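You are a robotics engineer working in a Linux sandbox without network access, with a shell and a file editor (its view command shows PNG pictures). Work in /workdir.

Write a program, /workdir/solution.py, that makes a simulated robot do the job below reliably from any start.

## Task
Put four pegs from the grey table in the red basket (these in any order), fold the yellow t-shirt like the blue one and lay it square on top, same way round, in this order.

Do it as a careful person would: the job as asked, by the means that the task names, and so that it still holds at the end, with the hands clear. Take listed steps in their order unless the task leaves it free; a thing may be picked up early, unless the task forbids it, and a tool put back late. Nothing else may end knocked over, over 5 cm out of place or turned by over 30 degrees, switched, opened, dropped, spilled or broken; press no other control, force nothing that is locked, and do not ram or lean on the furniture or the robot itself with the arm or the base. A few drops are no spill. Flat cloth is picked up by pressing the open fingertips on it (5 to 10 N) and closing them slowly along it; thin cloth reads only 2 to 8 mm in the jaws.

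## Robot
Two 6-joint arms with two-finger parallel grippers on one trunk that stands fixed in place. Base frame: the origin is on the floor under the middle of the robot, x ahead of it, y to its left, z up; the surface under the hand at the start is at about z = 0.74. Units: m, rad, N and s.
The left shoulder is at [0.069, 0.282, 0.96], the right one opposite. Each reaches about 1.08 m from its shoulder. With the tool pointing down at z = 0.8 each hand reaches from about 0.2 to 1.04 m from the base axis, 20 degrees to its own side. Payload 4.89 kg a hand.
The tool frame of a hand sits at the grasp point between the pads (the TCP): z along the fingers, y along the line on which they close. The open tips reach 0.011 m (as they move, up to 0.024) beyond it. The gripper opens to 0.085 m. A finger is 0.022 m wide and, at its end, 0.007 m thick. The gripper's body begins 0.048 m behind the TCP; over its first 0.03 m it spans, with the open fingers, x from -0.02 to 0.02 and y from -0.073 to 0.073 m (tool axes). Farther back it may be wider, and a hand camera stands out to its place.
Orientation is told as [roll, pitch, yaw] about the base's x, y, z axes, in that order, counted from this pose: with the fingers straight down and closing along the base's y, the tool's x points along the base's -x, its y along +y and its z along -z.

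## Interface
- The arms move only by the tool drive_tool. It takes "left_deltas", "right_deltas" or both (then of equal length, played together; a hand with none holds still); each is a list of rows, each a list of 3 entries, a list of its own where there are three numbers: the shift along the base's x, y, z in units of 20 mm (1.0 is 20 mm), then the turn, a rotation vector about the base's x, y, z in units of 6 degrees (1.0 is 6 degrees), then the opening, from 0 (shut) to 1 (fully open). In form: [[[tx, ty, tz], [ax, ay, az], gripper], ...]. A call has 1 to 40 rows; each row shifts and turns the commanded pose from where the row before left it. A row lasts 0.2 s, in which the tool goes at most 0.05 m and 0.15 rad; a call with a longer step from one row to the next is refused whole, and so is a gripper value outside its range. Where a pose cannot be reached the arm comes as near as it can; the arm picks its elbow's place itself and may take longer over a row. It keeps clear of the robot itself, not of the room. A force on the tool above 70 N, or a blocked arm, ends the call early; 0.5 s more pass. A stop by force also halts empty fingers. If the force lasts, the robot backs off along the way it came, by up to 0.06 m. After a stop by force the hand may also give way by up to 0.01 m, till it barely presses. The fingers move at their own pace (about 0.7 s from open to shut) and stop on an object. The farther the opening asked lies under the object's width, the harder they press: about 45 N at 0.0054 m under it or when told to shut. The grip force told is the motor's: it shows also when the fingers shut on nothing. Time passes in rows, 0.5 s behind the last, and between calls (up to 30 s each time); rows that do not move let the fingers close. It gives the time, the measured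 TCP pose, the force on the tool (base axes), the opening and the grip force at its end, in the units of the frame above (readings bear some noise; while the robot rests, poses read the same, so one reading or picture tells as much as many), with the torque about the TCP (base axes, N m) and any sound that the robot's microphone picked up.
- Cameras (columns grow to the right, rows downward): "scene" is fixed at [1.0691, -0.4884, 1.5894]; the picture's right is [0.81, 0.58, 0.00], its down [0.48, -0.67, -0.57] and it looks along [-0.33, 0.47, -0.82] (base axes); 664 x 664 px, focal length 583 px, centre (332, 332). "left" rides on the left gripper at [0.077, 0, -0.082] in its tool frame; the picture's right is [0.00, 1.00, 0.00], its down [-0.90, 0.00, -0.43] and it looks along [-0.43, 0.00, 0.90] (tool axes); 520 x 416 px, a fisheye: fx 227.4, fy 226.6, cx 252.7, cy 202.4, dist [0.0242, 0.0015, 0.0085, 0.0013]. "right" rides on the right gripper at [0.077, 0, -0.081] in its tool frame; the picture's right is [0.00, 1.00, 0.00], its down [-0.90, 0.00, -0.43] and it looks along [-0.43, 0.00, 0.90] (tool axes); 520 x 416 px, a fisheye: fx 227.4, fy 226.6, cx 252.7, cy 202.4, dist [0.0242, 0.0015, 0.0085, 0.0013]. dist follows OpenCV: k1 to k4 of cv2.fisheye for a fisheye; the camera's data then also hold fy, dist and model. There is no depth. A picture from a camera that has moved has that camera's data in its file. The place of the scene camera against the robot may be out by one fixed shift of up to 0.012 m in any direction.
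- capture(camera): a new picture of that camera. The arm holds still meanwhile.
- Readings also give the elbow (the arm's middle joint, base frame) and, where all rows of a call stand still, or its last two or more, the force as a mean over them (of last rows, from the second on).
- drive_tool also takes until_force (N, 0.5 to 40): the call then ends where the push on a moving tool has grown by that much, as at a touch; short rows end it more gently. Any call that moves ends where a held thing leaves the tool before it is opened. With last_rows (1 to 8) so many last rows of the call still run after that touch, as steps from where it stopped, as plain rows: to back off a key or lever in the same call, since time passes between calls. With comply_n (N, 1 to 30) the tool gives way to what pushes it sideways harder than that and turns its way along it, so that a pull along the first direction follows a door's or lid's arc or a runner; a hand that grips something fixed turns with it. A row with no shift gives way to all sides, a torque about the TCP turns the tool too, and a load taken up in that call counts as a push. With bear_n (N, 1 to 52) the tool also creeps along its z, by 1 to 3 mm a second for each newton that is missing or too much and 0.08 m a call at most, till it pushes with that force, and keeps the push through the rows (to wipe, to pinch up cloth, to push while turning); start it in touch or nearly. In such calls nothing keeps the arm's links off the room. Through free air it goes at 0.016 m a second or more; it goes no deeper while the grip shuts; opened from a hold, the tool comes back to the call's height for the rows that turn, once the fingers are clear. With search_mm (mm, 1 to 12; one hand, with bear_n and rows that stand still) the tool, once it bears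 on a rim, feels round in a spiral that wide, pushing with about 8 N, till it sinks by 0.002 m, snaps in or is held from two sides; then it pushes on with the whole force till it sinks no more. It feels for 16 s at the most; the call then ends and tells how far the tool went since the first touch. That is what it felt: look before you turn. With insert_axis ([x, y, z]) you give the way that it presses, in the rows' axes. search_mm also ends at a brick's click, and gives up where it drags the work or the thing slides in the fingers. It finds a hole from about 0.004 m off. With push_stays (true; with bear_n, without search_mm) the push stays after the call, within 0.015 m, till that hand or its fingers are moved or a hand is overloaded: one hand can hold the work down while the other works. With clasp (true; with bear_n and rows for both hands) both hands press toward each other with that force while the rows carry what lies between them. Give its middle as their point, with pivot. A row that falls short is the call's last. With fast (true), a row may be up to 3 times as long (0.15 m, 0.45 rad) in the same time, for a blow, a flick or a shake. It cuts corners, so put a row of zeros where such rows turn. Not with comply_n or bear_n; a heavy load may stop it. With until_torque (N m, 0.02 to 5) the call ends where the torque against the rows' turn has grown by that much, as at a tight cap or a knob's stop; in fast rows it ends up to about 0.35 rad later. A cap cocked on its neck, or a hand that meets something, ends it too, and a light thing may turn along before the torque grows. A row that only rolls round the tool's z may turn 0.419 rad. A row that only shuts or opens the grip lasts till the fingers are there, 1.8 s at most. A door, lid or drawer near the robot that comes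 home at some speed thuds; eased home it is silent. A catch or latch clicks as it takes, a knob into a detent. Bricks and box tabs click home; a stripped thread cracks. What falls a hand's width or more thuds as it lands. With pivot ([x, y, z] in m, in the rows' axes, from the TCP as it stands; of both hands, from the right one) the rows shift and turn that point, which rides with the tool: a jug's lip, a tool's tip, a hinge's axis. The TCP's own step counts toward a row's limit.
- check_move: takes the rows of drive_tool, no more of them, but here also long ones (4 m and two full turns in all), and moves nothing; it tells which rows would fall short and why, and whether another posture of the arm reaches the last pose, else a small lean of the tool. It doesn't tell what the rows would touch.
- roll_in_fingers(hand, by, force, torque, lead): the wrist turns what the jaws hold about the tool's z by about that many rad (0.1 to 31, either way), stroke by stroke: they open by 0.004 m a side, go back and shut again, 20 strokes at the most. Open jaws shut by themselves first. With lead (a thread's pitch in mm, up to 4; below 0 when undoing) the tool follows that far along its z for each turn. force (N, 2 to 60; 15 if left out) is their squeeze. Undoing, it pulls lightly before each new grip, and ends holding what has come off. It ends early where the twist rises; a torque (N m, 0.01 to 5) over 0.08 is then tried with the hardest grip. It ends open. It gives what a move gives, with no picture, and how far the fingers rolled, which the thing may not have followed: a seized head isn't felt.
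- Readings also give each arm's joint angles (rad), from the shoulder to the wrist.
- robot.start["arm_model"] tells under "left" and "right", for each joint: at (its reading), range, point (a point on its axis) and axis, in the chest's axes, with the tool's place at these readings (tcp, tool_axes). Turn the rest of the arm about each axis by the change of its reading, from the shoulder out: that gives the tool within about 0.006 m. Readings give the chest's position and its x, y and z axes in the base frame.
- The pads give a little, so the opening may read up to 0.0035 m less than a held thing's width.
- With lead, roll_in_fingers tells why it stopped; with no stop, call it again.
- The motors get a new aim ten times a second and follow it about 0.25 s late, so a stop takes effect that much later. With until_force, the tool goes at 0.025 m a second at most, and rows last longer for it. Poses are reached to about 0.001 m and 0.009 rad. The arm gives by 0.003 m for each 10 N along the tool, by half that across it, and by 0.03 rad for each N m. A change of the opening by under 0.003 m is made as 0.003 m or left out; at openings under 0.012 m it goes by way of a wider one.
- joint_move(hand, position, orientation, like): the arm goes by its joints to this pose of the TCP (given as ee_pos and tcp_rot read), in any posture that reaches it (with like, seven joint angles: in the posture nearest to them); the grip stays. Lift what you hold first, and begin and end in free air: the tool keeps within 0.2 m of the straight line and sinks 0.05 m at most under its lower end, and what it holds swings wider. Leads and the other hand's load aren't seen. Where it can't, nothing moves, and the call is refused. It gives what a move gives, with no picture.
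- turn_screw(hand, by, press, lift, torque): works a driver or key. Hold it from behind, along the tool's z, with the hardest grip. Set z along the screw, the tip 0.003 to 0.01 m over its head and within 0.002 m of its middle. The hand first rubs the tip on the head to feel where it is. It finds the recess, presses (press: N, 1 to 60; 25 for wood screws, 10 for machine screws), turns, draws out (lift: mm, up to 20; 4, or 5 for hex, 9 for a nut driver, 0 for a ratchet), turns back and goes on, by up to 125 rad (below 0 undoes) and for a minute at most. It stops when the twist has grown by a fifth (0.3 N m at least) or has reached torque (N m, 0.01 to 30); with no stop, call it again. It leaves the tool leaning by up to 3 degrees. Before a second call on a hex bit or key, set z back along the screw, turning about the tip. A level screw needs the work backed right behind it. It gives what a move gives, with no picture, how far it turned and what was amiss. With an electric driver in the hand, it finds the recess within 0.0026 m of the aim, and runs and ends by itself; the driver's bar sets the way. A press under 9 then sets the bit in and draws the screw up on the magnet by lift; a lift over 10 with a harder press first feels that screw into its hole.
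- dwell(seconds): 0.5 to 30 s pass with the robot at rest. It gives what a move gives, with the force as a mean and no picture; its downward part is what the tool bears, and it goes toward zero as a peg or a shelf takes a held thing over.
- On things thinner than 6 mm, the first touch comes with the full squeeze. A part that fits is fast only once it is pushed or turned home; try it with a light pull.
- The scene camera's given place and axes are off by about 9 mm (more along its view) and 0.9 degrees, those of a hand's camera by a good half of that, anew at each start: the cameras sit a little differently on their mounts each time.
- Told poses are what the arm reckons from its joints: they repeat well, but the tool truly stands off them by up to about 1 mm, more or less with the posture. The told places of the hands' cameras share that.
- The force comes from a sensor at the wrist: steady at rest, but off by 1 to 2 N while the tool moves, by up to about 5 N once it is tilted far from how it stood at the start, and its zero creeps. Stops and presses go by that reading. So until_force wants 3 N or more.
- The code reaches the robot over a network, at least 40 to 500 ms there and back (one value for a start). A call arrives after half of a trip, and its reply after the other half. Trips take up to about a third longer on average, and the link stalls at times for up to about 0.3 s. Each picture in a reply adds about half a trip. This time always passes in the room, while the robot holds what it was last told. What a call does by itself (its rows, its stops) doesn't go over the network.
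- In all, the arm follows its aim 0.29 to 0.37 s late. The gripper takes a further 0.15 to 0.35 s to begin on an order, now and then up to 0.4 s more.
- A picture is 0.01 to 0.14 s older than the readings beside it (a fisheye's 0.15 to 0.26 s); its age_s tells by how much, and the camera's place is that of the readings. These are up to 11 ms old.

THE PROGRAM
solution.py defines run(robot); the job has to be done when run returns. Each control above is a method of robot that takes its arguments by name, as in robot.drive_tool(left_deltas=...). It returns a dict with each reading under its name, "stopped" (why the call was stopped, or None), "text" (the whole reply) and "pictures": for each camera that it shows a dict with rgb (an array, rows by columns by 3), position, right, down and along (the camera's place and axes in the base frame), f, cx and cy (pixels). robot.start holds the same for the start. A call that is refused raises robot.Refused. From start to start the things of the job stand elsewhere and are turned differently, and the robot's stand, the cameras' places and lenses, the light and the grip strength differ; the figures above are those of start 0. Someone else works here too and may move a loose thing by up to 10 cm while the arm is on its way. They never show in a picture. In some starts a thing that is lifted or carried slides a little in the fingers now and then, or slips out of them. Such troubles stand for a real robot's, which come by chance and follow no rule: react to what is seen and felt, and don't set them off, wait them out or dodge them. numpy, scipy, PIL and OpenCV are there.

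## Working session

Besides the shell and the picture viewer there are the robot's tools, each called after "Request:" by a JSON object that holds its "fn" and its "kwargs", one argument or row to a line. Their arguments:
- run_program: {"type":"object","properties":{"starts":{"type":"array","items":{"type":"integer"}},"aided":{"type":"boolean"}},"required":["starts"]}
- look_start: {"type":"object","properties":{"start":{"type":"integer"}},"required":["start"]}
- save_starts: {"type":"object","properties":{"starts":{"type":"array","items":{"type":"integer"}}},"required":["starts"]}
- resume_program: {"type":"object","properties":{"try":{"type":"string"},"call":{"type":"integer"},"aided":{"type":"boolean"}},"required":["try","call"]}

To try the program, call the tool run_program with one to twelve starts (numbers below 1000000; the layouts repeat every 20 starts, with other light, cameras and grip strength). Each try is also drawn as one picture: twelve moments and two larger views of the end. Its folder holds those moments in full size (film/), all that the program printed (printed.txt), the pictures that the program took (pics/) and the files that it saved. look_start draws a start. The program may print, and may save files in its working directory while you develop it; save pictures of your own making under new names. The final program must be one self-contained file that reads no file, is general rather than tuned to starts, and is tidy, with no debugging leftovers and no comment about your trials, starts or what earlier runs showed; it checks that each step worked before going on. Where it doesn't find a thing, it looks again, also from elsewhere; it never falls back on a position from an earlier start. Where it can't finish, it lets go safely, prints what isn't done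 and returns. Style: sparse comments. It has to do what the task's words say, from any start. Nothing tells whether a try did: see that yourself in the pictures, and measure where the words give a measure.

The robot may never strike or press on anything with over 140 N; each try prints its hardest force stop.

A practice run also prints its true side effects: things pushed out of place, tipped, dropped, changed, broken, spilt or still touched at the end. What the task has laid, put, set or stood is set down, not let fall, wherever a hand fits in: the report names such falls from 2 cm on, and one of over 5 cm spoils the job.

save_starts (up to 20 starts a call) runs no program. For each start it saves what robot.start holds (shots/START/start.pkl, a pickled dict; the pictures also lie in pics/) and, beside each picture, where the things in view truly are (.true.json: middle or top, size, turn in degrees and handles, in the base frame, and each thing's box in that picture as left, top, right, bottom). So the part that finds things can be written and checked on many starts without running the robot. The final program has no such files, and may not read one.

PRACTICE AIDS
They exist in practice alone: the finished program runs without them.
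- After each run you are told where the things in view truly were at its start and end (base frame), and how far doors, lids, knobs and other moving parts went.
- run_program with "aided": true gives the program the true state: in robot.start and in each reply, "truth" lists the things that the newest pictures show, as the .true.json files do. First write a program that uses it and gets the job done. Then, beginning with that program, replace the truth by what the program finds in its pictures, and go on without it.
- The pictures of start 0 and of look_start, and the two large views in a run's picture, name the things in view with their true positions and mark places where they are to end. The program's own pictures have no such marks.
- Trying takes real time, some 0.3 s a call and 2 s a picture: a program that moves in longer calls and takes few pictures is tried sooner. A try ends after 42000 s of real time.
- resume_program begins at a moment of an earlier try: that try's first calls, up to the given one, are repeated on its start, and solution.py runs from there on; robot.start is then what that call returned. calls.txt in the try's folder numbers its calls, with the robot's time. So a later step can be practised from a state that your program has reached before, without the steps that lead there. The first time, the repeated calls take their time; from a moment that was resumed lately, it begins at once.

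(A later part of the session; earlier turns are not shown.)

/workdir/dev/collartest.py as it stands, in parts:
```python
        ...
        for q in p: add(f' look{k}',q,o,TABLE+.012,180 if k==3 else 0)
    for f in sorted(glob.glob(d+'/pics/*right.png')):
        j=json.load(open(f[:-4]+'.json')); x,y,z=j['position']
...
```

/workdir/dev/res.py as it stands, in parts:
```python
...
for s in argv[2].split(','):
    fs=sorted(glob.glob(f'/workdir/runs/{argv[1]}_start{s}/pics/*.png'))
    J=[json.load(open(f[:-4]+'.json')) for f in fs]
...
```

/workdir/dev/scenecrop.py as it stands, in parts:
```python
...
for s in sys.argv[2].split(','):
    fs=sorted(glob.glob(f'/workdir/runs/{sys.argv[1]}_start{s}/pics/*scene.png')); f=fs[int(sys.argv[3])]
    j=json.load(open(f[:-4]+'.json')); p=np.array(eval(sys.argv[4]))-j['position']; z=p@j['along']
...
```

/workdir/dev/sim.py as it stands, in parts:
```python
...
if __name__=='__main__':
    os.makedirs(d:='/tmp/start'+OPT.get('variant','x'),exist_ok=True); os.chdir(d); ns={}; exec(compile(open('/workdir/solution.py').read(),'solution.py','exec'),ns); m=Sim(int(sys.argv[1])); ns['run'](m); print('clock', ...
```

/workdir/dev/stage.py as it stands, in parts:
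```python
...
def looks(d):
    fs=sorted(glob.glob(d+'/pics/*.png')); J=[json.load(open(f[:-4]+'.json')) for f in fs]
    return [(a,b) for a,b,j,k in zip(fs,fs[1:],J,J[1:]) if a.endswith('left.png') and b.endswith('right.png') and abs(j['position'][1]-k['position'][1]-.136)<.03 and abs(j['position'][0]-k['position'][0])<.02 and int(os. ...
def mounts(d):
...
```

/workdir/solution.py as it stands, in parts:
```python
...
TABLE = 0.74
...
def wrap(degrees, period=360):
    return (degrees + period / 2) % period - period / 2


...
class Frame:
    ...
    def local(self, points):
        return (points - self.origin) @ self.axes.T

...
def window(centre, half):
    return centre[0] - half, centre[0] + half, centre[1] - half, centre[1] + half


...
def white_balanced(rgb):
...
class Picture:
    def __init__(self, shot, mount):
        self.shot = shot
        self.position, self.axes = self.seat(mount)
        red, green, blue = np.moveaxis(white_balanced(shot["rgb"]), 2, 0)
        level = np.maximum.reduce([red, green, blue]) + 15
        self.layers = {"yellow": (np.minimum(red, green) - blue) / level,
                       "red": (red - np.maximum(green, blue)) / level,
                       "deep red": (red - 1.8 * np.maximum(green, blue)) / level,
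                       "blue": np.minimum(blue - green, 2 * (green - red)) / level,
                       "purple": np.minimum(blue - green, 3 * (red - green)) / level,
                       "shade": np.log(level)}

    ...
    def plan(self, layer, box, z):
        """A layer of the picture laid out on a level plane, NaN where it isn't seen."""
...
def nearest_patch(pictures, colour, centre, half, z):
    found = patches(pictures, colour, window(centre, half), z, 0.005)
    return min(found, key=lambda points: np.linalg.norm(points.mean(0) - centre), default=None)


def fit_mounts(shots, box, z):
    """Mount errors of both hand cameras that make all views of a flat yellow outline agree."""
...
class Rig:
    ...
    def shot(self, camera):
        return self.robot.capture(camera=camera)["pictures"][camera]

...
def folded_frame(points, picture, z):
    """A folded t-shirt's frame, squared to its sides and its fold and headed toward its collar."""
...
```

Request:
{"fn": "run_program", "kwargs": {
  "starts": [1000,1001,1002,1003,1004,1005,1006,1007,1008,1009],
  "aided": false
}}

```text
start 1000: the program ran to its end; ended at 372 s after 205 calls; force stops 0; side effects: none; picture: runs/014_start1000/film.png
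truly, at the start (base frame, m): peg middle [0.907, 0.222, 0.748], turned -26.0 degrees; basket top [0.725, 0.27, 0.744], turned -86.0 degrees; peg middle [0.895, -0.428, 0.748], turned 24.0 degrees; peg middle [0.946, -0.297, 0.748], turned 27.0 degrees; peg middle [0.842, 0.296, 0.748], turned 11.0 degrees; yellow t-shirt middle [0.814, -0.05, 0.742], its own corners (two of the hem, then the upper outer ends) [[0.631, -0.185, 0.742], [0.632, 0.084, 0.745], [0.901, 0.159, 0.743], [0.901, -0.259, 0.743]], the middle of its top edge [0.974, -0.05, 0.742], 100% lying open; folded blue t-shirt middle [0.718, -0.367, 0.77], turned -89.0 degrees; folded green t-shirt middle [0.727, -0.375, 0.75], turned -91.0 degrees; red basket middle [0.725, 0.27, 0.765], turned -86.0 degrees; peg jaw middle [0.843, 0.308, 0.748], turned to -0.0 degrees (shut 0.0, open 17.0); peg jaw middle [0.893, -0.416, 0.748], turned to -0.0 degrees (shut 0.0, open 17.0)
truly, at the end (base frame, m): peg middle [0.746, 0.274, 0.752], turned -89.0 degrees; basket top [0.725, 0.27, 0.744], turned -86.0 degrees; peg middle [0.703, 0.272, 0.752], turned -86.0 degrees; peg middle [0.734, 0.272, 0.759], turned 94.0 degrees; peg middle [0.72, 0.267, 0.768], turned 95.0 degrees; yellow t-shirt middle [0.713, -0.363, 0.792], its own corners (two of the hem, then the upper outer ends) [[0.793, -0.33, 0.79], [0.8, -0.381, 0.791], [0.745, -0.337, 0.793], [0.753, -0.376, 0.787]], the middle of its top edge [0.791, -0.365, 0.79], 29% lying open; folded blue t-shirt middle [0.715, -0.365, 0.77], turned -87.0 degrees; folded green t-shirt middle [0.725, -0.372, 0.75], turned -90.0 degrees; peg jaw middle [0.708, 0.27, 0.768], turned to -0.0 degrees (shut 0.0, open 17.0); peg jaw middle [0.715, 0.27, 0.752], turned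 to -0.0 degrees (shut 0.0, open 17.0); red basket middle [0.725, 0.27, 0.765], turned -86.0 degrees; peg jaw middle [0.734, 0.275, 0.747], turned to -0.0 degrees (shut 0.0, open 17.0); peg jaw middle [0.758, 0.271, 0.752], turned to -0.0 degrees (shut 0.0, open 17.0)
truly, parts that move: peg jaw turns from 0 (shut) to 17 (open) degrees: -0 at the start, -0 to -0 on the way, -0 at the end; peg jaw turns from 0 (shut) to 17 (open) degrees: -0 at the start, -0 to -0 on the way, -0 at the end; peg jaw turns from 0 (shut) to 17 (open) degrees: -0 at the start, -0 to -0 on the way, -0 at the end; peg jaw turns from 0 (shut) to 17 (open) degrees: -0 at the start, -0 to -0 on the way, -0 at the end; peg jaw turns from 0 (shut) to 17 (open) degrees: 5.6 at the start, 5.6 to 5.6 on the way, 5.6 at the end; peg jaw turns from 0 (shut) to 17 (open) degrees: 5.6 at the start, 5.6 to 5.6 on the way, 5.6 at the end; peg jaw turns from 0 (shut) to 17 (open) degrees: 5.6 at the start, 5.6 to 5.6 on the way, 5.6 at the end; peg jaw turns from 0 (shut) to 17 (open) degrees: 5.6 at the start, 5.6 to 5.6 on the way, 5.6 at the end

start 1001: the program ran to its end; ended at 358 s after 215 calls; force stops 0; side effects: none; picture: runs/014_start1001/film.png
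truly, at the start (base frame, m): peg middle [0.973, -0.307, 0.748], turned 37.0 degrees; basket top [0.725, 0.27, 0.744], turned -86.0 degrees; peg middle [0.919, 0.324, 0.748], turned 12.0 degrees; peg middle [0.903, -0.424, 0.748], turned 0.0 degrees; peg middle [0.944, 0.188, 0.748], turned -43.0 degrees; yellow t-shirt middle [0.814, -0.05, 0.742], its own corners (two of the hem, then the upper outer ends) [[0.631, -0.185, 0.742], [0.632, 0.084, 0.745], [0.901, 0.159, 0.743], [0.901, -0.259, 0.743]], the middle of its top edge [0.974, -0.05, 0.742], 100% lying open; red basket middle [0.725, 0.27, 0.765], turned -86.0 degrees
truly, at the end (base frame, m): peg middle [0.745, 0.273, 0.752], turned -91.0 degrees; basket top [0.725, 0.27, 0.744], turned -86.0 degrees; peg middle [0.702, 0.27, 0.752], turned -85.0 degrees; peg middle [0.73, 0.267, 0.759], turned 94.0 degrees; peg middle [0.719, 0.269, 0.771], turned 100.0 degrees; yellow t-shirt middle [0.717, -0.365, 0.792], its own corners (two of the hem, then the upper outer ends) [[0.795, -0.337, 0.789], [0.796, -0.371, 0.789], [0.731, -0.318, 0.796], [0.721, -0.405, 0.789]], the middle of its top edge [0.801, -0.367, 0.793], 27% lying open; folded blue t-shirt middle [0.716, -0.366, 0.77], turned -88.0 degrees; folded green t-shirt middle [0.726, -0.374, 0.75], turned -90.0 degrees; peg jaw middle [0.707, 0.27, 0.769], turned to -0.0 degrees (shut 0.0, open 17.0); peg jaw middle [0.714, 0.268, 0.752], turned to -0.0 degrees (shut 0.0, open 17.0); red basket middle [0.725, 0.27, 0.765], turned -86.0 degrees; peg jaw middle [0.756, 0.269, 0.752], turned to -0.0 degrees (shut 0.0, open 17.0)
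truly, parts that move: peg jaw turns from 0 (shut) to 17 (open) degrees: -0 at the start, -0 to -0 on the way, -0 at the end; peg jaw turns from 0 (shut) to 17 (open) degrees: -0 at the start, -0 to -0 on the way, -0 at the end; peg jaw turns from 0 (shut) to 17 (open) degrees: -0 at the start, -0 to 5.4 on the way, 5.4 at the end; peg jaw turns from 0 (shut) to 17 (open) degrees: -0 at the start, -0 to -0 on the way, -0 at the end; peg jaw turns from 0 (shut) to 17 (open) degrees: -0 at the start, -0 to -0 on the way, -0 at the end; peg jaw turns from 0 (shut) to 17 (open) degrees: 5.4 at the start, 5.4 to 5.4 on the way, 5.4 at the end; peg jaw turns from 0 (shut) to 17 (open) degrees: 5.4 at the start, 5.4 to 5.4 on the way, 5.4 at the end; peg jaw turns from 0 (shut) to 17 (open) degrees: 5.3 at the start, 5.3 to 5.3 on the way, 5.3 at the end

start 1002: the program ran to its end; ended at 379 s after 219 calls; force stops 0; side effects: none; picture: runs/014_start1002/film.png
truly, at the start (base frame, m): peg middle [0.922, -0.355, 0.748], turned -7.0 degrees; basket top [0.725, 0.27, 0.744], turned -86.0 degrees; peg middle [0.964, 0.254, 0.748], turned -3.0 degrees; peg middle [0.741, 0.143, 0.748], turned -3.0 degrees; peg middle [0.917, -0.305, 0.748], turned -10.0 degrees; yellow t-shirt middle [0.814, -0.05, 0.742], its own corners (two of the hem, then the upper outer ends) [[0.631, -0.185, 0.742], [0.632, 0.084, 0.745], [0.901, 0.159, 0.743], [0.901, -0.259, 0.743]], the middle of its top edge [0.974, -0.05, 0.742], 100% lying open; folded blue t-shirt middle [0.718, -0.367, 0.77], turned -89.0 degrees; red basket middle [0.725, 0.27, 0.765], turned -86.0 degrees; folded green t-shirt middle [0.727, -0.375, 0.75], turned -91.0 degrees; peg jaw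 middle [0.745, 0.155, 0.748], turned to -0.0 degrees (shut 0.0, open 17.0); peg jaw middle [0.922, -0.295, 0.748], turned to -0.0 degrees (shut 0.0, open 17.0); peg jaw middle [0.926, -0.344, 0.748], turned to -0.0 degrees (shut 0.0, open 17.0)
truly, at the end (base frame, m): peg middle [0.744, 0.275, 0.752], turned -87.0 degrees; basket top [0.725, 0.27, 0.744], turned -86.0 degrees; peg middle [0.701, 0.27, 0.752], turned -86.0 degrees; peg middle [0.731, 0.268, 0.759], turned 97.0 degrees; peg middle [0.717, 0.268, 0.771], turned 99.0 degrees; yellow t-shirt middle [0.709, -0.366, 0.792], its own corners (two of the hem, then the upper outer ends) [[0.793, -0.336, 0.79], [0.792, -0.392, 0.79], [0.723, -0.325, 0.797], [0.732, -0.398, 0.789]], the middle of its top edge [0.791, -0.37, 0.788], 28% lying open; folded blue t-shirt middle [0.716, -0.365, 0.77], turned -87.0 degrees; folded green t-shirt middle [0.725, -0.373, 0.75], turned -90.0 degrees; peg jaw middle [0.705, 0.269, 0.77], turned to -0.0 degrees (shut 0.0, open 17.0); peg jaw middle [0.713, 0.268, 0.752], turned to -0.0 degrees (shut 0.0, open 17.0); red basket middle [0.725, 0.27, 0.765], turned -86.0 degrees; peg jaw middle [0.731, 0.271, 0.747], turned to -0.0 degrees (shut 0.0, open 17.0); peg jaw middle [0.756, 0.272, 0.752], turned to -0.0 degrees (shut 0.0, open 17.0)
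truly, parts that move: peg jaw turns from 0 (shut) to 17 (open) degrees: -0 at the start, -0 to 4.7 on the way, 4.7 at the end; peg jaw turns from 0 (shut) to 17 (open) degrees: -0 at the start, -0 to -0 on the way, -0 at the end; peg jaw turns from 0 (shut) to 17 (open) degrees: -0 at the start, -0 to -0 on the way, -0 at the end; peg jaw turns from 0 (shut) to 17 (open) degrees: -0 at the start, -0 to -0 on the way, -0 at the end; peg jaw turns from 0 (shut) to 17 (open) degrees: -0 at the start, -0 to -0 on the way, -0 at the end; peg jaw turns from 0 (shut) to 17 (open) degrees: 5.1 at the start, 5.1 to 5.1 on the way, 5.1 at the end; peg jaw turns from 0 (shut) to 17 (open) degrees: 4.6 at the start, 4.6 to 4.6 on the way, 4.6 at the end; peg jaw turns from 0 (shut) to 17 (open) degrees: 4.6 at the start, 4.6 to 4.6 on the way, 4.6 at the end

start 1003: the program ran to its end; ended at 366 s after 198 calls; force stops 0; side effects: none; picture: runs/014_start1003/film.png
truly, at the start (base frame, m): peg middle [0.919, -0.319, 0.748], turned -14.0 degrees; basket top [0.725, 0.27, 0.744], turned -86.0 degrees; peg middle [0.905, -0.393, 0.748], turned -35.0 degrees; peg middle [0.866, 0.271, 0.748], turned 19.0 degrees; peg middle [0.878, 0.222, 0.748], turned -8.0 degrees; yellow t-shirt middle [0.814, -0.05, 0.742], its own corners (two of the hem, then the upper outer ends) [[0.631, -0.185, 0.742], [0.632, 0.084, 0.745], [0.901, 0.159, 0.743], [0.901, -0.259, 0.743]], the middle of its top edge [0.974, -0.05, 0.742], 100% lying open; red basket middle [0.725, 0.27, 0.765], turned -86.0 degrees; peg jaw middle [0.866, 0.283, 0.748], turned to -0.0 degrees (shut 0.0, open 17.0); peg jaw middle [0.883, 0.233, 0.748], turned to -0.0 degrees (shut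 0.0, open 17.0); folded blue t-shirt middle [0.718, -0.367, 0.77], turned -89.0 degrees; folded green t-shirt middle [0.727, -0.375, 0.75], turned -91.0 degrees
truly, at the end (base frame, m): peg middle [0.743, 0.274, 0.752], turned -89.0 degrees; basket top [0.725, 0.27, 0.744], turned -86.0 degrees; peg middle [0.703, 0.272, 0.752], turned -85.0 degrees; peg middle [0.731, 0.266, 0.759], turned 96.0 degrees; peg middle [0.719, 0.27, 0.771], turned 99.0 degrees; yellow t-shirt middle [0.713, -0.366, 0.792], its own corners (two of the hem, then the upper outer ends) [[0.797, -0.334, 0.79], [0.799, -0.381, 0.79], [0.728, -0.325, 0.796], [0.724, -0.39, 0.788]], the middle of its top edge [0.795, -0.368, 0.791], 28% lying open; folded blue t-shirt middle [0.716, -0.366, 0.77], turned -88.0 degrees; folded green t-shirt middle [0.726, -0.374, 0.75], turned -90.0 degrees; peg jaw middle [0.707, 0.271, 0.77], turned to -0.0 degrees (shut 0.0, open 17.0); peg jaw middle [0.715, 0.269, 0.752], turned to -0.0 degrees (shut 0.0, open 17.0); red basket middle [0.725, 0.27, 0.765], turned -86.0 degrees; peg jaw middle [0.754, 0.271, 0.752], turned to -0.0 degrees (shut 0.0, open 17.0)
truly, parts that move: peg jaw turns from 0 (shut) to 17 (open) degrees: -0 at the start, -0 to -0 on the way, -0 at the end; peg jaw turns from 0 (shut) to 17 (open) degrees: -0 at the start, -0 to -0 on the way, -0 at the end; peg jaw turns from 0 (shut) to 17 (open) degrees: -0 at the start, -0 to -0 on the way, -0 at the end; peg jaw turns from 0 (shut) to 17 (open) degrees: -0 at the start, -0 to 5.3 on the way, 5.3 at the end; peg jaw turns from 0 (shut) to 17 (open) degrees: 5.2 at the start, 5.2 to 5.2 on the way, 5.2 at the end; peg jaw turns from 0 (shut) to 17 (open) degrees: 5.2 at the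 start, 5.2 to 5.2 on the way, 5.2 at the end; peg jaw turns from 0 (shut) to 17 (open) degrees: 5.2 at the start, 5.2 to 5.2 on the way, 5.2 at the end; peg jaw turns from 0 (shut) to 17 (open) degrees: 5.2 at the start, 5.2 to 5.2 on the way, 5.2 at the end

start 1004: the program ran to its end; ended at 394 s after 205 calls; force stops 0; side effects: none; picture: runs/014_start1004/film.png
truly, at the start (base frame, m): peg middle [0.968, -0.423, 0.748], turned -29.0 degrees; basket top [0.725, 0.27, 0.744], turned -86.0 degrees; peg middle [0.93, 0.316, 0.748], turned -3.0 degrees; peg middle [0.876, 0.206, 0.748], turned -10.0 degrees; peg middle [0.98, -0.346, 0.748], turned 6.0 degrees; yellow t-shirt middle [0.814, -0.05, 0.742], its own corners (two of the hem, then the upper outer ends) [[0.631, -0.185, 0.742], [0.632, 0.084, 0.745], [0.901, 0.159, 0.743], [0.901, -0.259, 0.743]], the middle of its top edge [0.974, -0.05, 0.742], 100% lying open; red basket middle [0.725, 0.27, 0.765], turned -86.0 degrees; peg jaw middle [0.881, 0.216, 0.748], turned to -0.0 degrees (shut 0.0, open 17.0); peg jaw middle [0.934, 0.327, 0.748], turned to -0.0 degrees (shut 0.0, open 17.0); folded blue t-shirt middle [0.718, -0.367, 0.77], turned -89.0 degrees; folded green t-shirt middle [0.727, -0.375, 0.75], turned -91.0 degrees
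truly, at the end (base frame, m): peg middle [0.747, 0.275, 0.752], turned -95.0 degrees; basket top [0.725, 0.27, 0.744], turned -86.0 degrees; peg middle [0.699, 0.272, 0.752], turned -83.0 degrees; peg middle [0.731, 0.27, 0.759], turned 97.0 degrees; peg middle [0.717, 0.27, 0.768], turned 96.0 degrees; yellow t-shirt middle [0.712, -0.371, 0.793], its own corners (two of the hem, then the upper outer ends) [[0.793, -0.347, 0.79], [0.791, -0.399, 0.79], [0.732, -0.335, 0.794], [0.726, -0.386, 0.785]], the middle of its top edge [0.793, -0.375, 0.788], 27% lying open; folded blue t-shirt middle [0.717, -0.366, 0.77], turned -87.0 degrees; folded green t-shirt middle [0.727, -0.373, 0.75], turned -90.0 degrees; peg jaw middle [0.706, 0.272, 0.768], turned to -0.0 degrees (shut 0.0, open 17.0); peg jaw middle [0.711, 0.27, 0.752], turned to -0.0 degrees (shut 0.0, open 17.0); red basket middle [0.725, 0.27, 0.765], turned -86.0 degrees; peg jaw middle [0.73, 0.273, 0.747], turned to -0.0 degrees (shut 0.0, open 17.0); peg jaw middle [0.758, 0.271, 0.752], turned to -0.0 degrees (shut 0.0, open 17.0)
truly, parts that move: peg jaw turns from 0 (shut) to 17 (open) degrees: -0 at the start, -0 to -0 on the way, -0 at the end; peg jaw turns from 0 (shut) to 17 (open) degrees: -0 at the start, -0 to -0 on the way, -0 at the end; peg jaw turns from 0 (shut) to 17 (open) degrees: -0 at the start, -0 to -0 on the way, -0 at the end; peg jaw turns from 0 (shut) to 17 (open) degrees: -0 at the start, -0 to -0 on the way, -0 at the end; peg jaw turns from 0 (shut) to 17 (open) degrees: 5.2 at the start, 5.2 to 5.2 on the way, 5.2 at the end; peg jaw turns from 0 (shut) to 17 (open) degrees: 5.2 at the start, 5.2 to 5.2 on the way, 5.2 at the end; peg jaw turns from 0 (shut) to 17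 (open) degrees: 5 at the start, 5 to 5 on the way, 5 at the end; peg jaw turns from 0 (shut) to 17 (open) degrees: 5 at the start, 5 to 5 on the way, 5 at the end

start 1005: the program ran to its end; ended at 382 s after 210 calls; force stops 0; side effects: none; picture: runs/014_start1005/film.png
truly, at the start (base frame, m): peg middle [0.763, -0.246, 0.748], turned 23.0 degrees; basket top [0.725, 0.27, 0.744], turned -86.0 degrees; peg middle [0.749, 0.159, 0.748], turned -12.0 degrees; peg middle [0.902, 0.298, 0.748], turned 10.0 degrees; peg middle [0.9, -0.407, 0.748], turned 32.0 degrees; yellow t-shirt middle [0.814, -0.05, 0.742], its own corners (two of the hem, then the upper outer ends) [[0.631, -0.185, 0.742], [0.632, 0.084, 0.745], [0.901, 0.159, 0.743], [0.901, -0.259, 0.743]], the middle of its top edge [0.974, -0.05, 0.742], 100% lying open; peg jaw middle [0.761, -0.234, 0.748], turned to -0.0 degrees (shut 0.0, open 17.0); folded blue t-shirt middle [0.715, -0.382, 0.77], turned -88.0 degrees; folded green t-shirt middle [0.724, -0.39, 0.75], turned -91.0 degrees; peg jaw middle [0.897, -0.395, 0.748], turned to -0.0 degrees (shut 0.0, open 17.0); red basket middle [0.725, 0.27, 0.765], turned -86.0 degrees; peg jaw middle [0.755, 0.169, 0.748], turned to -0.0 degrees (shut 0.0, open 17.0)
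truly, at the end (base frame, m): peg middle [0.746, 0.271, 0.752], turned -86.0 degrees; basket top [0.725, 0.27, 0.744], turned -86.0 degrees; peg middle [0.7, 0.268, 0.752], turned -86.0 degrees; peg middle [0.736, 0.266, 0.759], turned 97.0 degrees; peg middle [0.719, 0.268, 0.768], turned 96.0 degrees; yellow t-shirt middle [0.706, -0.381, 0.793], its own corners (two of the hem, then the upper outer ends) [[0.786, -0.343, 0.791], [0.781, -0.401, 0.789], [0.719, -0.335, 0.797], [0.716, -0.421, 0.789]], the middle of its top edge [0.792, -0.384, 0.787], 26% lying open; folded blue t-shirt middle [0.712, -0.378, 0.77], turned -86.0 degrees; folded green t-shirt middle [0.723, -0.385, 0.75], turned -89.0 degrees; peg jaw middle [0.707, 0.27, 0.768], turned to -0.0 degrees (shut 0.0, open 17.0); red basket middle [0.725, 0.27, 0.765], turned -86.0 degrees; peg jaw middle [0.712, 0.265, 0.752], turned to -0.0 degrees (shut 0.0, open 17.0); peg jaw middle [0.735, 0.268, 0.747], turned to -0.0 degrees (shut 0.0, open 17.0); peg jaw middle [0.758, 0.268, 0.752], turned to -0.0 degrees (shut 0.0, open 17.0)
truly, parts that move: peg jaw turns from 0 (shut) to 17 (open) degrees: -0 at the start, -0 to -0 on the way, -0 at the end; peg jaw turns from 0 (shut) to 17 (open) degrees: -0 at the start, -0 to 4.4 on the way, 4.4 at the end; peg jaw turns from 0 (shut) to 17 (open) degrees: -0 at the start, -0 to -0 on the way, -0 at the end; peg jaw turns from 0 (shut) to 17 (open) degrees: -0 at the start, -0 to -0 on the way, -0 at the end; peg jaw turns from 0 (shut) to 17 (open) degrees: 4.5 at the start, 4.5 to 4.5 on the way, 4.5 at the end; peg jaw turns from 0 (shut) to 17 (open) degrees: 4.5 at the start, 4.5 to 4.5 on the way, 4.5 at the end; peg jaw turns from 0 (shut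) to 17 (open) degrees: 4.6 at the start, 4.6 to 4.6 on the way, 4.6 at the end; peg jaw turns from 0 (shut) to 17 (open) degrees: 4.6 at the start, 4.6 to 4.6 on the way, 4.6 at the end

start 1006: the program ran to its end; ended at 371 s after 198 calls; force stops 0; side effects: none; picture: runs/014_start1006/film.png
truly, at the start (base frame, m): peg middle [0.853, 0.311, 0.748], turned 28.0 degrees; basket top [0.725, 0.27, 0.744], turned -86.0 degrees; peg middle [0.98, -0.413, 0.748], turned 13.0 degrees; peg middle [0.896, 0.221, 0.748], turned -43.0 degrees; peg middle [0.947, -0.31, 0.748], turned 48.0 degrees; yellow t-shirt middle [0.814, -0.05, 0.742], its own corners (two of the hem, then the upper outer ends) [[0.631, -0.185, 0.742], [0.632, 0.084, 0.745], [0.901, 0.159, 0.743], [0.901, -0.259, 0.743]], the middle of its top edge [0.974, -0.05, 0.742], 100% lying open; red basket middle [0.725, 0.27, 0.765], turned -86.0 degrees; peg jaw middle [0.85, 0.322, 0.748], turned to -0.0 degrees (shut 0.0, open 17.0); peg jaw middle [0.906, 0.227, 0.748], turned to -0.0 degrees (shut 0.0, open 17.0)
truly, at the end (base frame, m): peg middle [0.745, 0.274, 0.752], turned -89.0 degrees; basket top [0.725, 0.27, 0.744], turned -86.0 degrees; peg middle [0.703, 0.271, 0.752], turned -86.0 degrees; peg middle [0.734, 0.265, 0.759], turned 95.0 degrees; peg middle [0.72, 0.267, 0.768], turned 95.0 degrees; yellow t-shirt middle [0.712, -0.365, 0.792], its own corners (two of the hem, then the upper outer ends) [[0.794, -0.333, 0.791], [0.795, -0.391, 0.79], [0.728, -0.328, 0.794], [0.733, -0.384, 0.786]], the middle of its top edge [0.793, -0.359, 0.788], 28% lying open; folded blue t-shirt middle [0.714, -0.364, 0.77], turned -86.0 degrees; folded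 green t-shirt middle [0.725, -0.371, 0.75], turned -89.0 degrees; peg jaw middle [0.708, 0.269, 0.768], turned to -0.0 degrees (shut 0.0, open 17.0); peg jaw middle [0.715, 0.269, 0.752], turned to -0.0 degrees (shut 0.0, open 17.0); red basket middle [0.725, 0.27, 0.765], turned -86.0 degrees; peg jaw middle [0.757, 0.271, 0.752], turned to -0.0 degrees (shut 0.0, open 17.0)
truly, parts that move: peg jaw turns from 0 (shut) to 17 (open) degrees: -0 at the start, -0 to 4.2 on the way, 4.2 at the end; peg jaw turns from 0 (shut) to 17 (open) degrees: -0 at the start, -0 to -0 on the way, -0 at the end; peg jaw turns from 0 (shut) to 17 (open) degrees: -0 at the start, -0 to -0 on the way, -0 at the end; peg jaw turns from 0 (shut) to 17 (open) degrees: -0 at the start, -0 to 5.1 on the way, 5.1 at the end; peg jaw turns from 0 (shut) to 17 (open) degrees: -0 at the start, -0 to -0 on the way, -0 at the end; peg jaw turns from 0 (shut) to 17 (open) degrees: 4.2 at the start, 4.2 to 4.2 on the way, 4.2 at the end; peg jaw turns from 0 (shut) to 17 (open) degrees: 4.2 at the start, 4.2 to 4.2 on the way, 4.2 at the end; peg jaw turns from 0 (shut) to 17 (open) degrees: 4.2 at the start, 4.2 to 4.2 on the way, 4.2 at the end

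start 1007: the program ran to its end; ended at 397 s after 217 calls; force stops 0; side effects: none; picture: runs/014_start1007/film.png
truly, at the start (base frame, m): peg middle [0.765, -0.223, 0.748], turned 44.0 degrees; basket top [0.725, 0.27, 0.744], turned -86.0 degrees; peg middle [0.95, -0.42, 0.748], turned -39.0 degrees; peg middle [0.915, 0.3, 0.748], turned -2.0 degrees; peg middle [0.954, 0.216, 0.748], turned -11.0 degrees; yellow t-shirt middle [0.814, -0.05, 0.742], its own corners (two of the hem, then the upper outer ends) [[0.631, -0.185, 0.742], [0.632, 0.084, 0.745], [0.901, 0.159, 0.743], [0.901, -0.259, 0.743]], the middle of its top edge [0.974, -0.05, 0.742], 100% lying open; red basket middle [0.725, 0.27, 0.765], turned -86.0 degrees; folded blue t-shirt middle [0.717, -0.388, 0.77], turned -90.0 degrees; peg jaw middle [0.759, -0.212, 0.748], turned to -0.0 degrees (shut 0.0, open 17.0); folded green t-shirt middle [0.726, -0.397, 0.75], turned -92.0 degrees
truly, at the end (base frame, m): peg middle [0.745, 0.273, 0.752], turned -89.0 degrees; basket top [0.725, 0.27, 0.744], turned -86.0 degrees; peg middle [0.703, 0.27, 0.752], turned -85.0 degrees; peg middle [0.731, 0.266, 0.759], turned 93.0 degrees; peg middle [0.72, 0.265, 0.771], turned 100.0 degrees; yellow t-shirt middle [0.713, -0.389, 0.792], its own corners (two of the hem, then the upper outer ends) [[0.8, -0.354, 0.791], [0.796, -0.413, 0.793], [0.733, -0.352, 0.801], [0.741, -0.421, 0.795]], the middle of its top edge [0.792, -0.392, 0.788], 27% lying open; folded blue t-shirt middle [0.713, -0.387, 0.77], turned -88.0 degrees; folded green t-shirt middle [0.723, -0.395, 0.75], turned -91.0 degrees; peg jaw middle [0.709, 0.266, 0.768], turned to -0.0 degrees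 (shut 0.0, open 17.0); red basket middle [0.725, 0.27, 0.765], turned -86.0 degrees; peg jaw middle [0.715, 0.267, 0.752], turned to -0.0 degrees (shut 0.0, open 17.0); peg jaw middle [0.731, 0.268, 0.747], turned to -0.0 degrees (shut 0.0, open 17.0); peg jaw middle [0.757, 0.27, 0.752], turned to -0.0 degrees (shut 0.0, open 17.0)
truly, parts that move: peg jaw turns from 0 (shut) to 17 (open) degrees: -0 at the start, -0 to -0 on the way, -0 at the end; peg jaw turns from 0 (shut) to 17 (open) degrees: -0 at the start, -0 to -0 on the way, -0 at the end; peg jaw turns from 0 (shut) to 17 (open) degrees: -0 at the start, -0 to -0 on the way, -0 at the end; peg jaw turns from 0 (shut) to 17 (open) degrees: -0 at the start, -0 to 5.6 on the way, 5.6 at the end; peg jaw turns from 0 (shut) to 17 (open) degrees: -0 at the start, -0 to -0 on the way, -0 at the end; peg jaw turns from 0 (shut) to 17 (open) degrees: 5.6 at the start, 5.6 to 5.6 on the way, 5.6 at the end; peg jaw turns from 0 (shut) to 17 (open) degrees: 5.6 at the start, 5.6 to 5.6 on the way, 5.6 at the end; peg jaw turns from 0 (shut) to 17 (open) degrees: 5.6 at the start, 5.6 to 5.6 on the way, 5.6 at the end

start 1008: the program ran to its end; ended at 363 s after 212 calls; force stops 0; side effects: none; picture: runs/014_start1008/film.png
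truly, at the start (base frame, m): peg middle [0.897, 0.217, 0.748], turned -3.0 degrees; basket top [0.725, 0.27, 0.744], turned -86.0 degrees; peg middle [0.96, -0.334, 0.748], turned -14.0 degrees; peg middle [0.944, -0.384, 0.748], turned -2.0 degrees; peg middle [0.867, 0.275, 0.748], turned -21.0 degrees; yellow t-shirt middle [0.814, -0.05, 0.742], its own corners (two of the hem, then the upper outer ends) [[0.631, -0.185, 0.742], [0.632, 0.084, 0.745], [0.901, 0.159, 0.743], [0.901, -0.259, 0.743]], the middle of its top edge [0.974, -0.05, 0.742], 100% lying open; red basket middle [0.725, 0.27, 0.765], turned -86.0 degrees; folded blue t-shirt middle [0.718, -0.367, 0.77], turned -89.0 degrees; peg jaw middle [0.875, 0.284, 0.748], turned to -0.0 degrees (shut 0.0, open 17.0); folded green t-shirt middle [0.727, -0.375, 0.75], turned -91.0 degrees; peg jaw middle [0.901, 0.228, 0.748], turned to -0.0 degrees (shut 0.0, open 17.0)
truly, at the end (base frame, m): peg middle [0.747, 0.275, 0.752], turned -87.0 degrees; basket top [0.725, 0.27, 0.744], turned -86.0 degrees; peg middle [0.702, 0.27, 0.752], turned -85.0 degrees; peg middle [0.736, 0.27, 0.759], turned 96.0 degrees; peg middle [0.718, 0.268, 0.768], turned 96.0 degrees; yellow t-shirt middle [0.714, -0.368, 0.792], its own corners (two of the hem, then the upper outer ends) [[0.798, -0.341, 0.791], [0.795, -0.401, 0.79], [0.73, -0.326, 0.794], [0.743, -0.392, 0.792]], the middle of its top edge [0.796, -0.368, 0.788], 28% lying open; folded blue t-shirt middle [0.718, -0.367, 0.77], turned -89.0 degrees; folded green t-shirt middle [0.727, -0.375, 0.75], turned -91.0 degrees; peg jaw middle [0.706, 0.27, 0.768], turned to -0.0 degrees (shut 0.0, open 17.0); peg jaw middle [0.714, 0.268, 0.752],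 turned to -0.0 degrees (shut 0.0, open 17.0); red basket middle [0.725, 0.27, 0.765], turned -86.0 degrees; peg jaw middle [0.736, 0.272, 0.747], turned to -0.0 degrees (shut 0.0, open 17.0); peg jaw middle [0.759, 0.272, 0.752], turned to -0.0 degrees (shut 0.0, open 17.0)
truly, parts that move: peg jaw turns from 0 (shut) to 17 (open) degrees: -0 at the start, -0 to -0 on the way, -0 at the end; peg jaw turns from 0 (shut) to 17 (open) degrees: -0 at the start, -0 to -0 on the way, -0 at the end; peg jaw turns from 0 (shut) to 17 (open) degrees: -0 at the start, -0 to -0 on the way, -0 at the end; peg jaw turns from 0 (shut) to 17 (open) degrees: -0 at the start, -0 to -0 on the way, -0 at the end; peg jaw turns from 0 (shut) to 17 (open) degrees: -0 at the start, -0 to 5.5 on the way, 5.5 at the end; peg jaw turns from 0 (shut) to 17 (open) degrees: 4.8 at the start, 4.8 to 4.8 on the way, 4.8 at the end; peg jaw turns from 0 (shut) to 17 (open) degrees: 4.8 at the start, 4.8 to 4.8 on the way, 4.8 at the end; peg jaw turns from 0 (shut) to 17 (open) degrees: 4.8 at the start, 4.8 to 4.8 on the way, 4.8 at the end

start 1009: the program ran to its end; ended at 477 s after 260 calls; force stops 0; side effects: none; picture: runs/014_start1009/film.png
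truly, at the start (base frame, m): peg middle [0.907, -0.445, 0.748], turned -39.0 degrees; basket top [0.725, 0.27, 0.744], turned -86.0 degrees; peg middle [0.897, -0.311, 0.748], turned 44.0 degrees; peg middle [0.93, 0.217, 0.748], turned 30.0 degrees; peg middle [0.778, 0.165, 0.748], turned -9.0 degrees; yellow t-shirt middle [0.814, -0.05, 0.742], its own corners (two of the hem, then the upper outer ends) [[0.631, -0.185, 0.742], [0.632, 0.084, 0.745], [0.901, 0.159, 0.743], [0.901, -0.259, 0.743]], the middle of its top edge [0.974, -0.05, 0.742], 100% lying open; folded blue t-shirt middle [0.718, -0.367, 0.77], turned -89.0 degrees; folded green t-shirt middle [0.727, -0.375, 0.75], turned -91.0 degrees; red basket middle [0.725, 0.27, 0.765], turned -86.0 degrees; peg jaw middle [0.891, -0.3, 0.748], turned to -0.0 degrees (shut 0.0, open 17.0); peg jaw middle [0.783, 0.176, 0.748], turned to -0.0 degrees (shut 0.0, open 17.0); peg jaw middle [0.917, -0.438, 0.748], turned to -0.0 degrees (shut 0.0, open 17.0)
truly, at the end (base frame, m): peg middle [0.744, 0.273, 0.752], turned -90.0 degrees; basket top [0.725, 0.27, 0.744], turned -86.0 degrees; peg middle [0.702, 0.272, 0.752], turned -84.0 degrees; peg middle [0.719, 0.27, 0.768], turned 95.0 degrees; yellow t-shirt middle [0.711, -0.368, 0.792], its own corners (two of the hem, then the upper outer ends) [[0.791, -0.348, 0.79], [0.793, -0.395, 0.79], [0.723, -0.322, 0.794], [0.744, -0.399, 0.789]], the middle of its top edge [0.794, -0.369, 0.791], 27% lying open; folded blue t-shirt middle [0.718, -0.367, 0.77], turned -88.0 degrees; folded green t-shirt middle [0.726, -0.375, 0.75], turned -91.0 degrees; peg jaw middle [0.707, 0.272, 0.768], turned to -0.0 degrees (shut 0.0, open 17.0); peg jaw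 middle [0.714, 0.27, 0.752], turned to -0.0 degrees (shut 0.0, open 17.0); red basket middle [0.725, 0.27, 0.765], turned -86.0 degrees; peg jaw middle [0.733, 0.27, 0.759], turned to -0.0 degrees (shut 0.0, open 17.0); peg jaw middle [0.756, 0.27, 0.752], turned to -0.0 degrees (shut 0.0, open 17.0)
truly, parts that move: peg jaw turns from 0 (shut) to 17 (open) degrees: -0 at the start, -0 to 6 on the way, 6 at the end; peg jaw turns from 0 (shut) to 17 (open) degrees: -0 at the start, -0 to -0 on the way, -0 at the end; peg jaw turns from 0 (shut) to 17 (open) degrees: -0 at the start, -0 to -0 on the way, -0 at the end; peg jaw turns from 0 (shut) to 17 (open) degrees: -0 at the start, -0 to -0 on the way, -0 at the end; peg jaw turns from 0 (shut) to 17 (open) degrees: 4.4 at the start, 4.4 to 4.4 on the way, 4.4 at the end; peg jaw turns from 0 (shut) to 17 (open) degrees: 4.5 at the start, 4.5 to 4.5 on the way, 4.5 at the end; peg jaw turns from 0 (shut) to 17 (open) degrees: 4.5 at the start, 4.5 to 4.5 on the way, 4.5 at the end; peg jaw turns from 0 (shut) to 17 (open) degrees: 4.5 at the start, 4.5 to 4.5 on the way, 4.5 at the end
```

```bash
cd /workdir && wc -c runs/014_start*/printed.txt && cat runs/014_start*/printed.txt; ls runs/014_start1009; cmp <(python3 - <<'EOF'
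src=open('/workdir/dev/main.py').read()+open('/workdir/dev/cloth.py').read()
print(''.join(l for l in src.splitlines(True) if not l.rstrip().endswith('#dev')),end='')
EOF
) solution.py && echo same; PER=5 H=300 python3 dev/res.py 014 1000,1001,1002,1003,1004,1005,1006,1007,1008,1009
```

```text
0 runs/014_start1000/printed.txt
0 runs/014_start1001/printed.txt
0 runs/014_start1002/printed.txt
0 runs/014_start1003/printed.txt
0 runs/014_start1004/printed.txt
0 runs/014_start1005/printed.txt
0 runs/014_start1006/printed.txt
0 runs/014_start1007/printed.txt
0 runs/014_start1008/printed.txt
0 runs/014_start1009/printed.txt
0 total
calls.txt
film
film.png
pics
printed.txt
solution.py
same
```

View /workdir/pics/a.png

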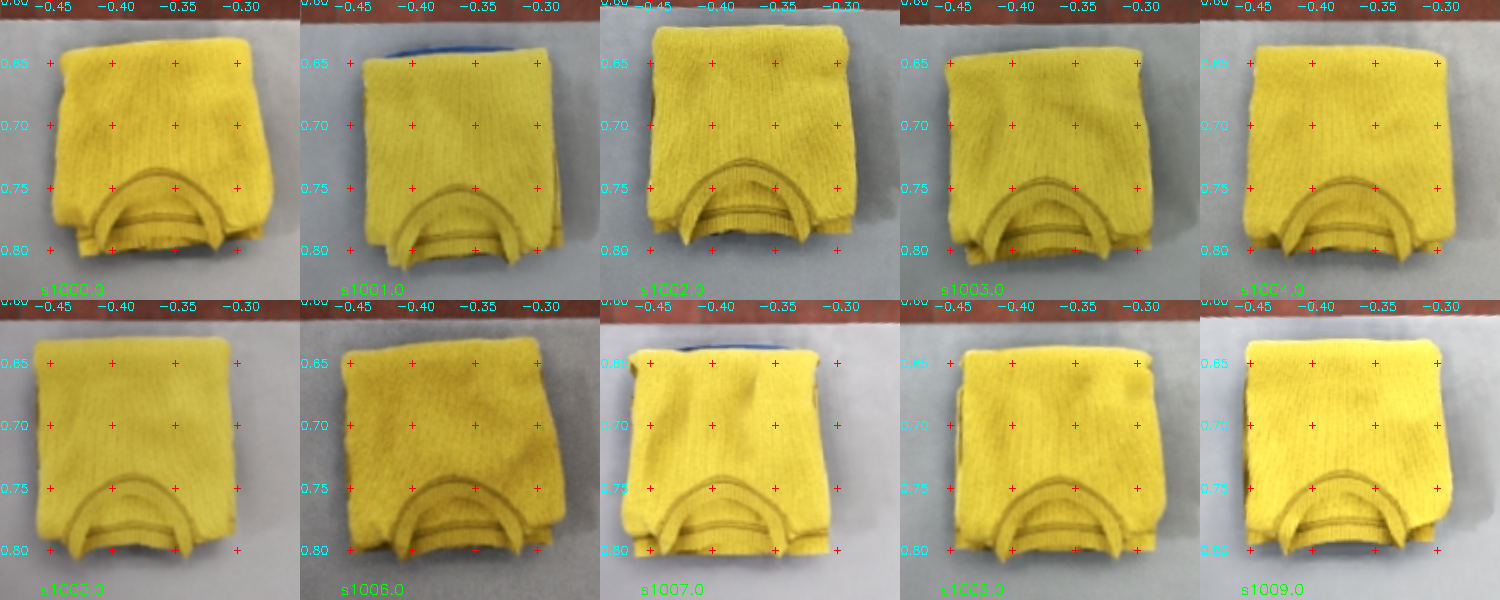

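View /workdir/runs/014_start1009/film.png

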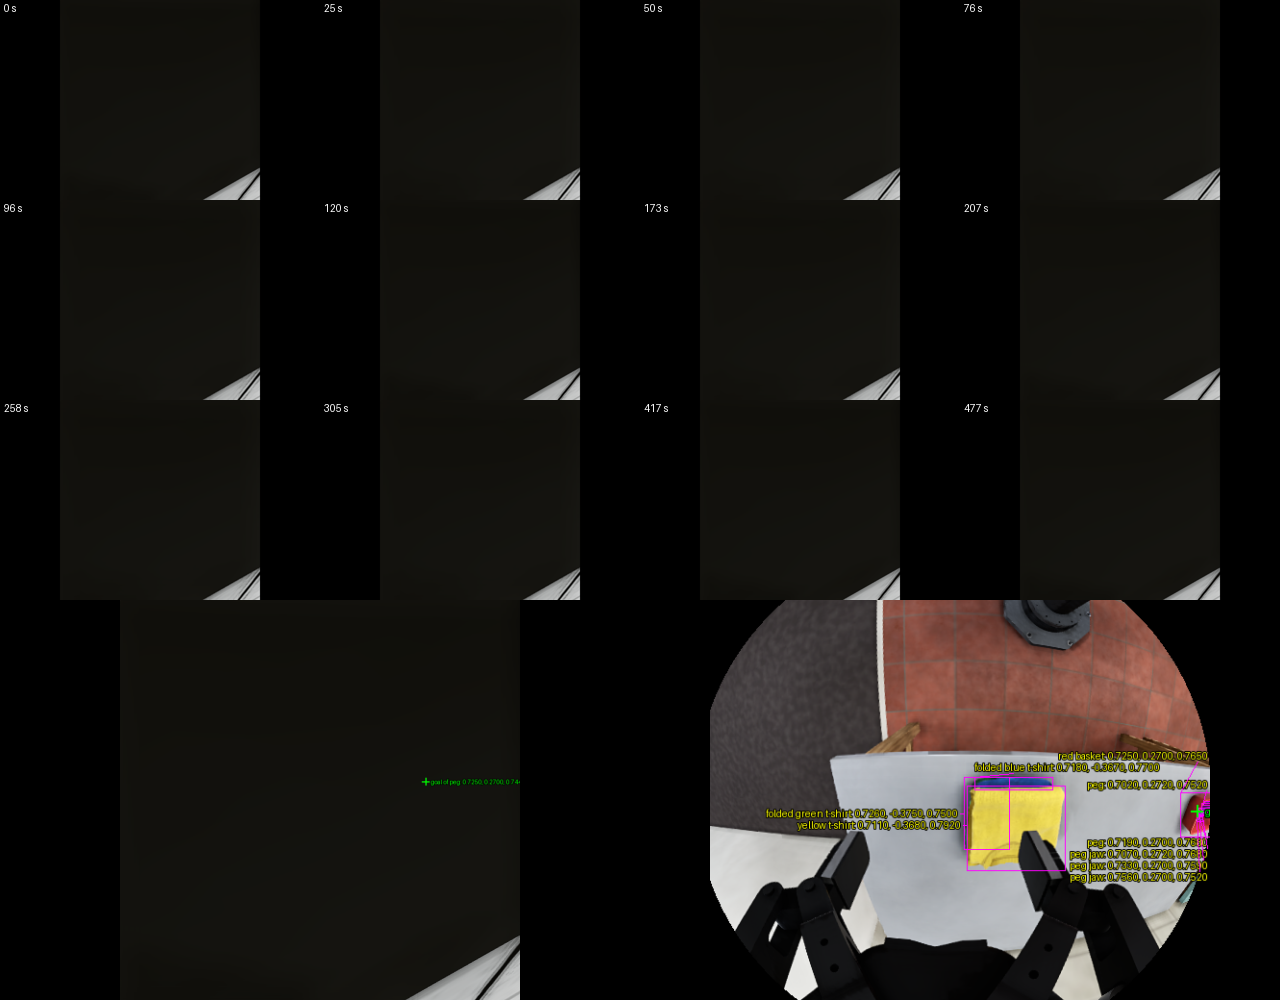

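```bash
cd /workdir && head -12 runs/014_start1009/calls.txt | cut -c1-220; for s in 1000 1001 1002 1003 1004 1005 1006 1007 1008 1009; do echo $s $(grep -c . runs/014_start$s/calls.txt) calls, captures $(grep -c capture runs/014_start$s/calls.txt), guarded $(grep -c until_force runs/014_start$s/calls.txt), $(grep -ciE "slip|left the|refus|blocked|thud" runs/014_start$s/calls.txt) odd; done
cat > dev/measure.py <<'EOF'
# measure.py runprefix starts : fold against the blue one, both measured from the program's own pictures; basket views to pics/a.png
import sys,glob,os,json
argv=sys.argv
exec(open('/workdir/solution.py').read())
def load(f):
    p=json.load(open(f[:-4]+'.json')); p['rgb']=cv2.imread(f)[...,::-1].copy()
    for k in('position','right','down','along'): p[k]=np.array(p[k])
    return p
tiles=[]
for s in argv[2].split(','):
    fs=sorted(glob.glob(f'/workdir/runs/{argv[1]}_start{s}/pics/*.png')); J={f:json.load(open(f[:-4]+'.json')) for f in fs}
    hand=[f for f in fs if not f.endswith('scene.png') and int(os.path.basename(f)[:3])>0]
    k=next(i for i,f in enumerate(hand) if f.endswith('left.png') and abs(J[f]['position'][2]-1.033)<.008)
    M,mis=fit_mounts([('left' if f.endswith('left.png') else 'right',load(f)) for f in hand[k:k+6]],window((.8,-.05),.3),TABLE+.003)
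    R=[f for f in hand if f.endswith('right.png')]
    blue=[f for f in R if abs(J[f]['position'][2]-1.073)<.008 and J[f]['position'][1]<-.28 and abs(J[f]['position'][0]-.71)<.015 and abs(J[f]['right'][1])>.99]
    P=Picture(load(blue[-2]),M['right']); b=nearest_patch([P],'blue',np.array([.716,-.37]),.2,.772); pile=folded_frame(b,P,.772)
    Q=Picture(load(R[-1]),M['right']); y=nearest_patch([Q],'yellow',pile.origin,.25,.793); sh=folded_frame(y,Q,.793)
    lo,hi=np.percentile(pile.local(y),[.1,99.9],axis=0); beyond=np.r_[-lo,hi]-np.tile(pile.size/2,2)
    print(s,'blue',np.round(pile.size*1000),'yellow',np.round(sh.size*1000),'beyond(fold,right,collar,left)',np.round(beyond*1000),'turn',round(wrap(sh.heading-pile.heading),1),'middle off',np.round(pile.local(sh.origin)*1000))
    B=[f for f in hand if f.endswith('left.png') and abs(J[f]['position'][2]-1.073)<.008 and abs(J[f]['position'][0]-.718)<.012 and abs(J[f]['position'][1]-.27)<.015][-1]
    P=Picture(load(B),M['left']); rgb=white_balanced(P.shot['rgb']); P.layers.update(r=rgb[...,0],g=rgb[...,1],b=rgb[...,2])
    im=np.clip(np.nan_to_num(np.dstack([P.plan(c,(.645,.8051,.18,.3601),.765)[:160,:180] for c in'bgr'])),0,255).astype(np.uint8); im=cv2.resize(im,None,fx=1.4,fy=1.4); cv2.putText(im,s,(2,12),0,.45,(0,255,0)); tiles.append(im)
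while len(tiles)%5: tiles.append(tiles[0]*0)
cv2.imwrite('/workdir/pics/a.png',np.vstack([np.hstack(tiles[i:i+5]) for i in range(0,len(tiles),5)]))
EOF
python3 dev/measure.py 014 1000,1001,1002,1003,1004,1005,1006,1007,1008,1009
```

```text
1 3.0 s drive_tool
2 3.3 s capture
3 6.3 s drive_tool
4 6.5 s capture
5 10.4 s drive_tool
6 10.6 s capture
7 11.0 s capture
8 14.8 s drive_tool
9 15.1 s capture
10 15.4 s capture
11 19.4 s drive_tool
12 19.7 s capture
1000 205 calls, captures 47, guarded 0, 0 odd
1001 215 calls, captures 49, guarded 0, 0 odd
1002 219 calls, captures 49, guarded 0, 0 odd
1003 198 calls, captures 45, guarded 0, 0 odd
1004 205 calls, captures 46, guarded 0, 0 odd
1005 210 calls, captures 49, guarded 0, 0 odd
1006 198 calls, captures 47, guarded 0, 0 odd
1007 217 calls, captures 49, guarded 0, 0 odd
1008 212 calls, captures 48, guarded 0, 0 odd
1009 260 calls, captures 66, guarded 0, 0 odd
1000 blue [164. 152.] yellow [166. 167.] beyond(fold,right,collar,left) [ 0.  7.  6. 16.] turn 1.6 middle off [2. 3.]
1001 blue [162. 152.] yellow [162. 150.] beyond(fold,right,collar,left) [-6. -1. 10.  3.] turn 1.2 middle off [7. 2.]
1002 blue [163. 153.] yellow [162. 157.] beyond(fold,right,collar,left) [2. 3. 1. 7.] turn 0.1 middle off [-2.  3.]
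1003 blue [164. 153.] yellow [164. 158.] beyond(fold,right,collar,left) [-3.  3.  6.  5.] turn 0.8 middle off [3. 2.]
1004 blue [164. 153.] yellow [160. 158.] beyond(fold,right,collar,left) [-1. 11.  3. -0.] turn -2.1 middle off [ 0. -4.]
1005 blue [163. 152.] yellow [164. 152.] beyond(fold,right,collar,left) [ 2. -0.  4.  2.] turn -0.2 middle off [-0.  2.]
1006 blue [163. 152.] yellow [161. 163.] beyond(fold,right,collar,left) [ 0.  2.  2. 14.] turn 3.4 middle off [0. 3.]
1007 blue [162. 151.] yellow [159. 152.] beyond(fold,right,collar,left) [-4.  6.  4.  3.] turn -0.8 middle off [ 3. -1.]
1008 blue [164. 153.] yellow [163. 163.] beyond(fold,right,collar,left) [-2.  8.  5.  7.] turn -0.8 middle off [3. 0.]
1009 blue [163. 153.] yellow [159. 158.] beyond(fold,right,collar,left) [-2.  4.  2.  6.] turn 0.0 middle off [1. 0.]
```

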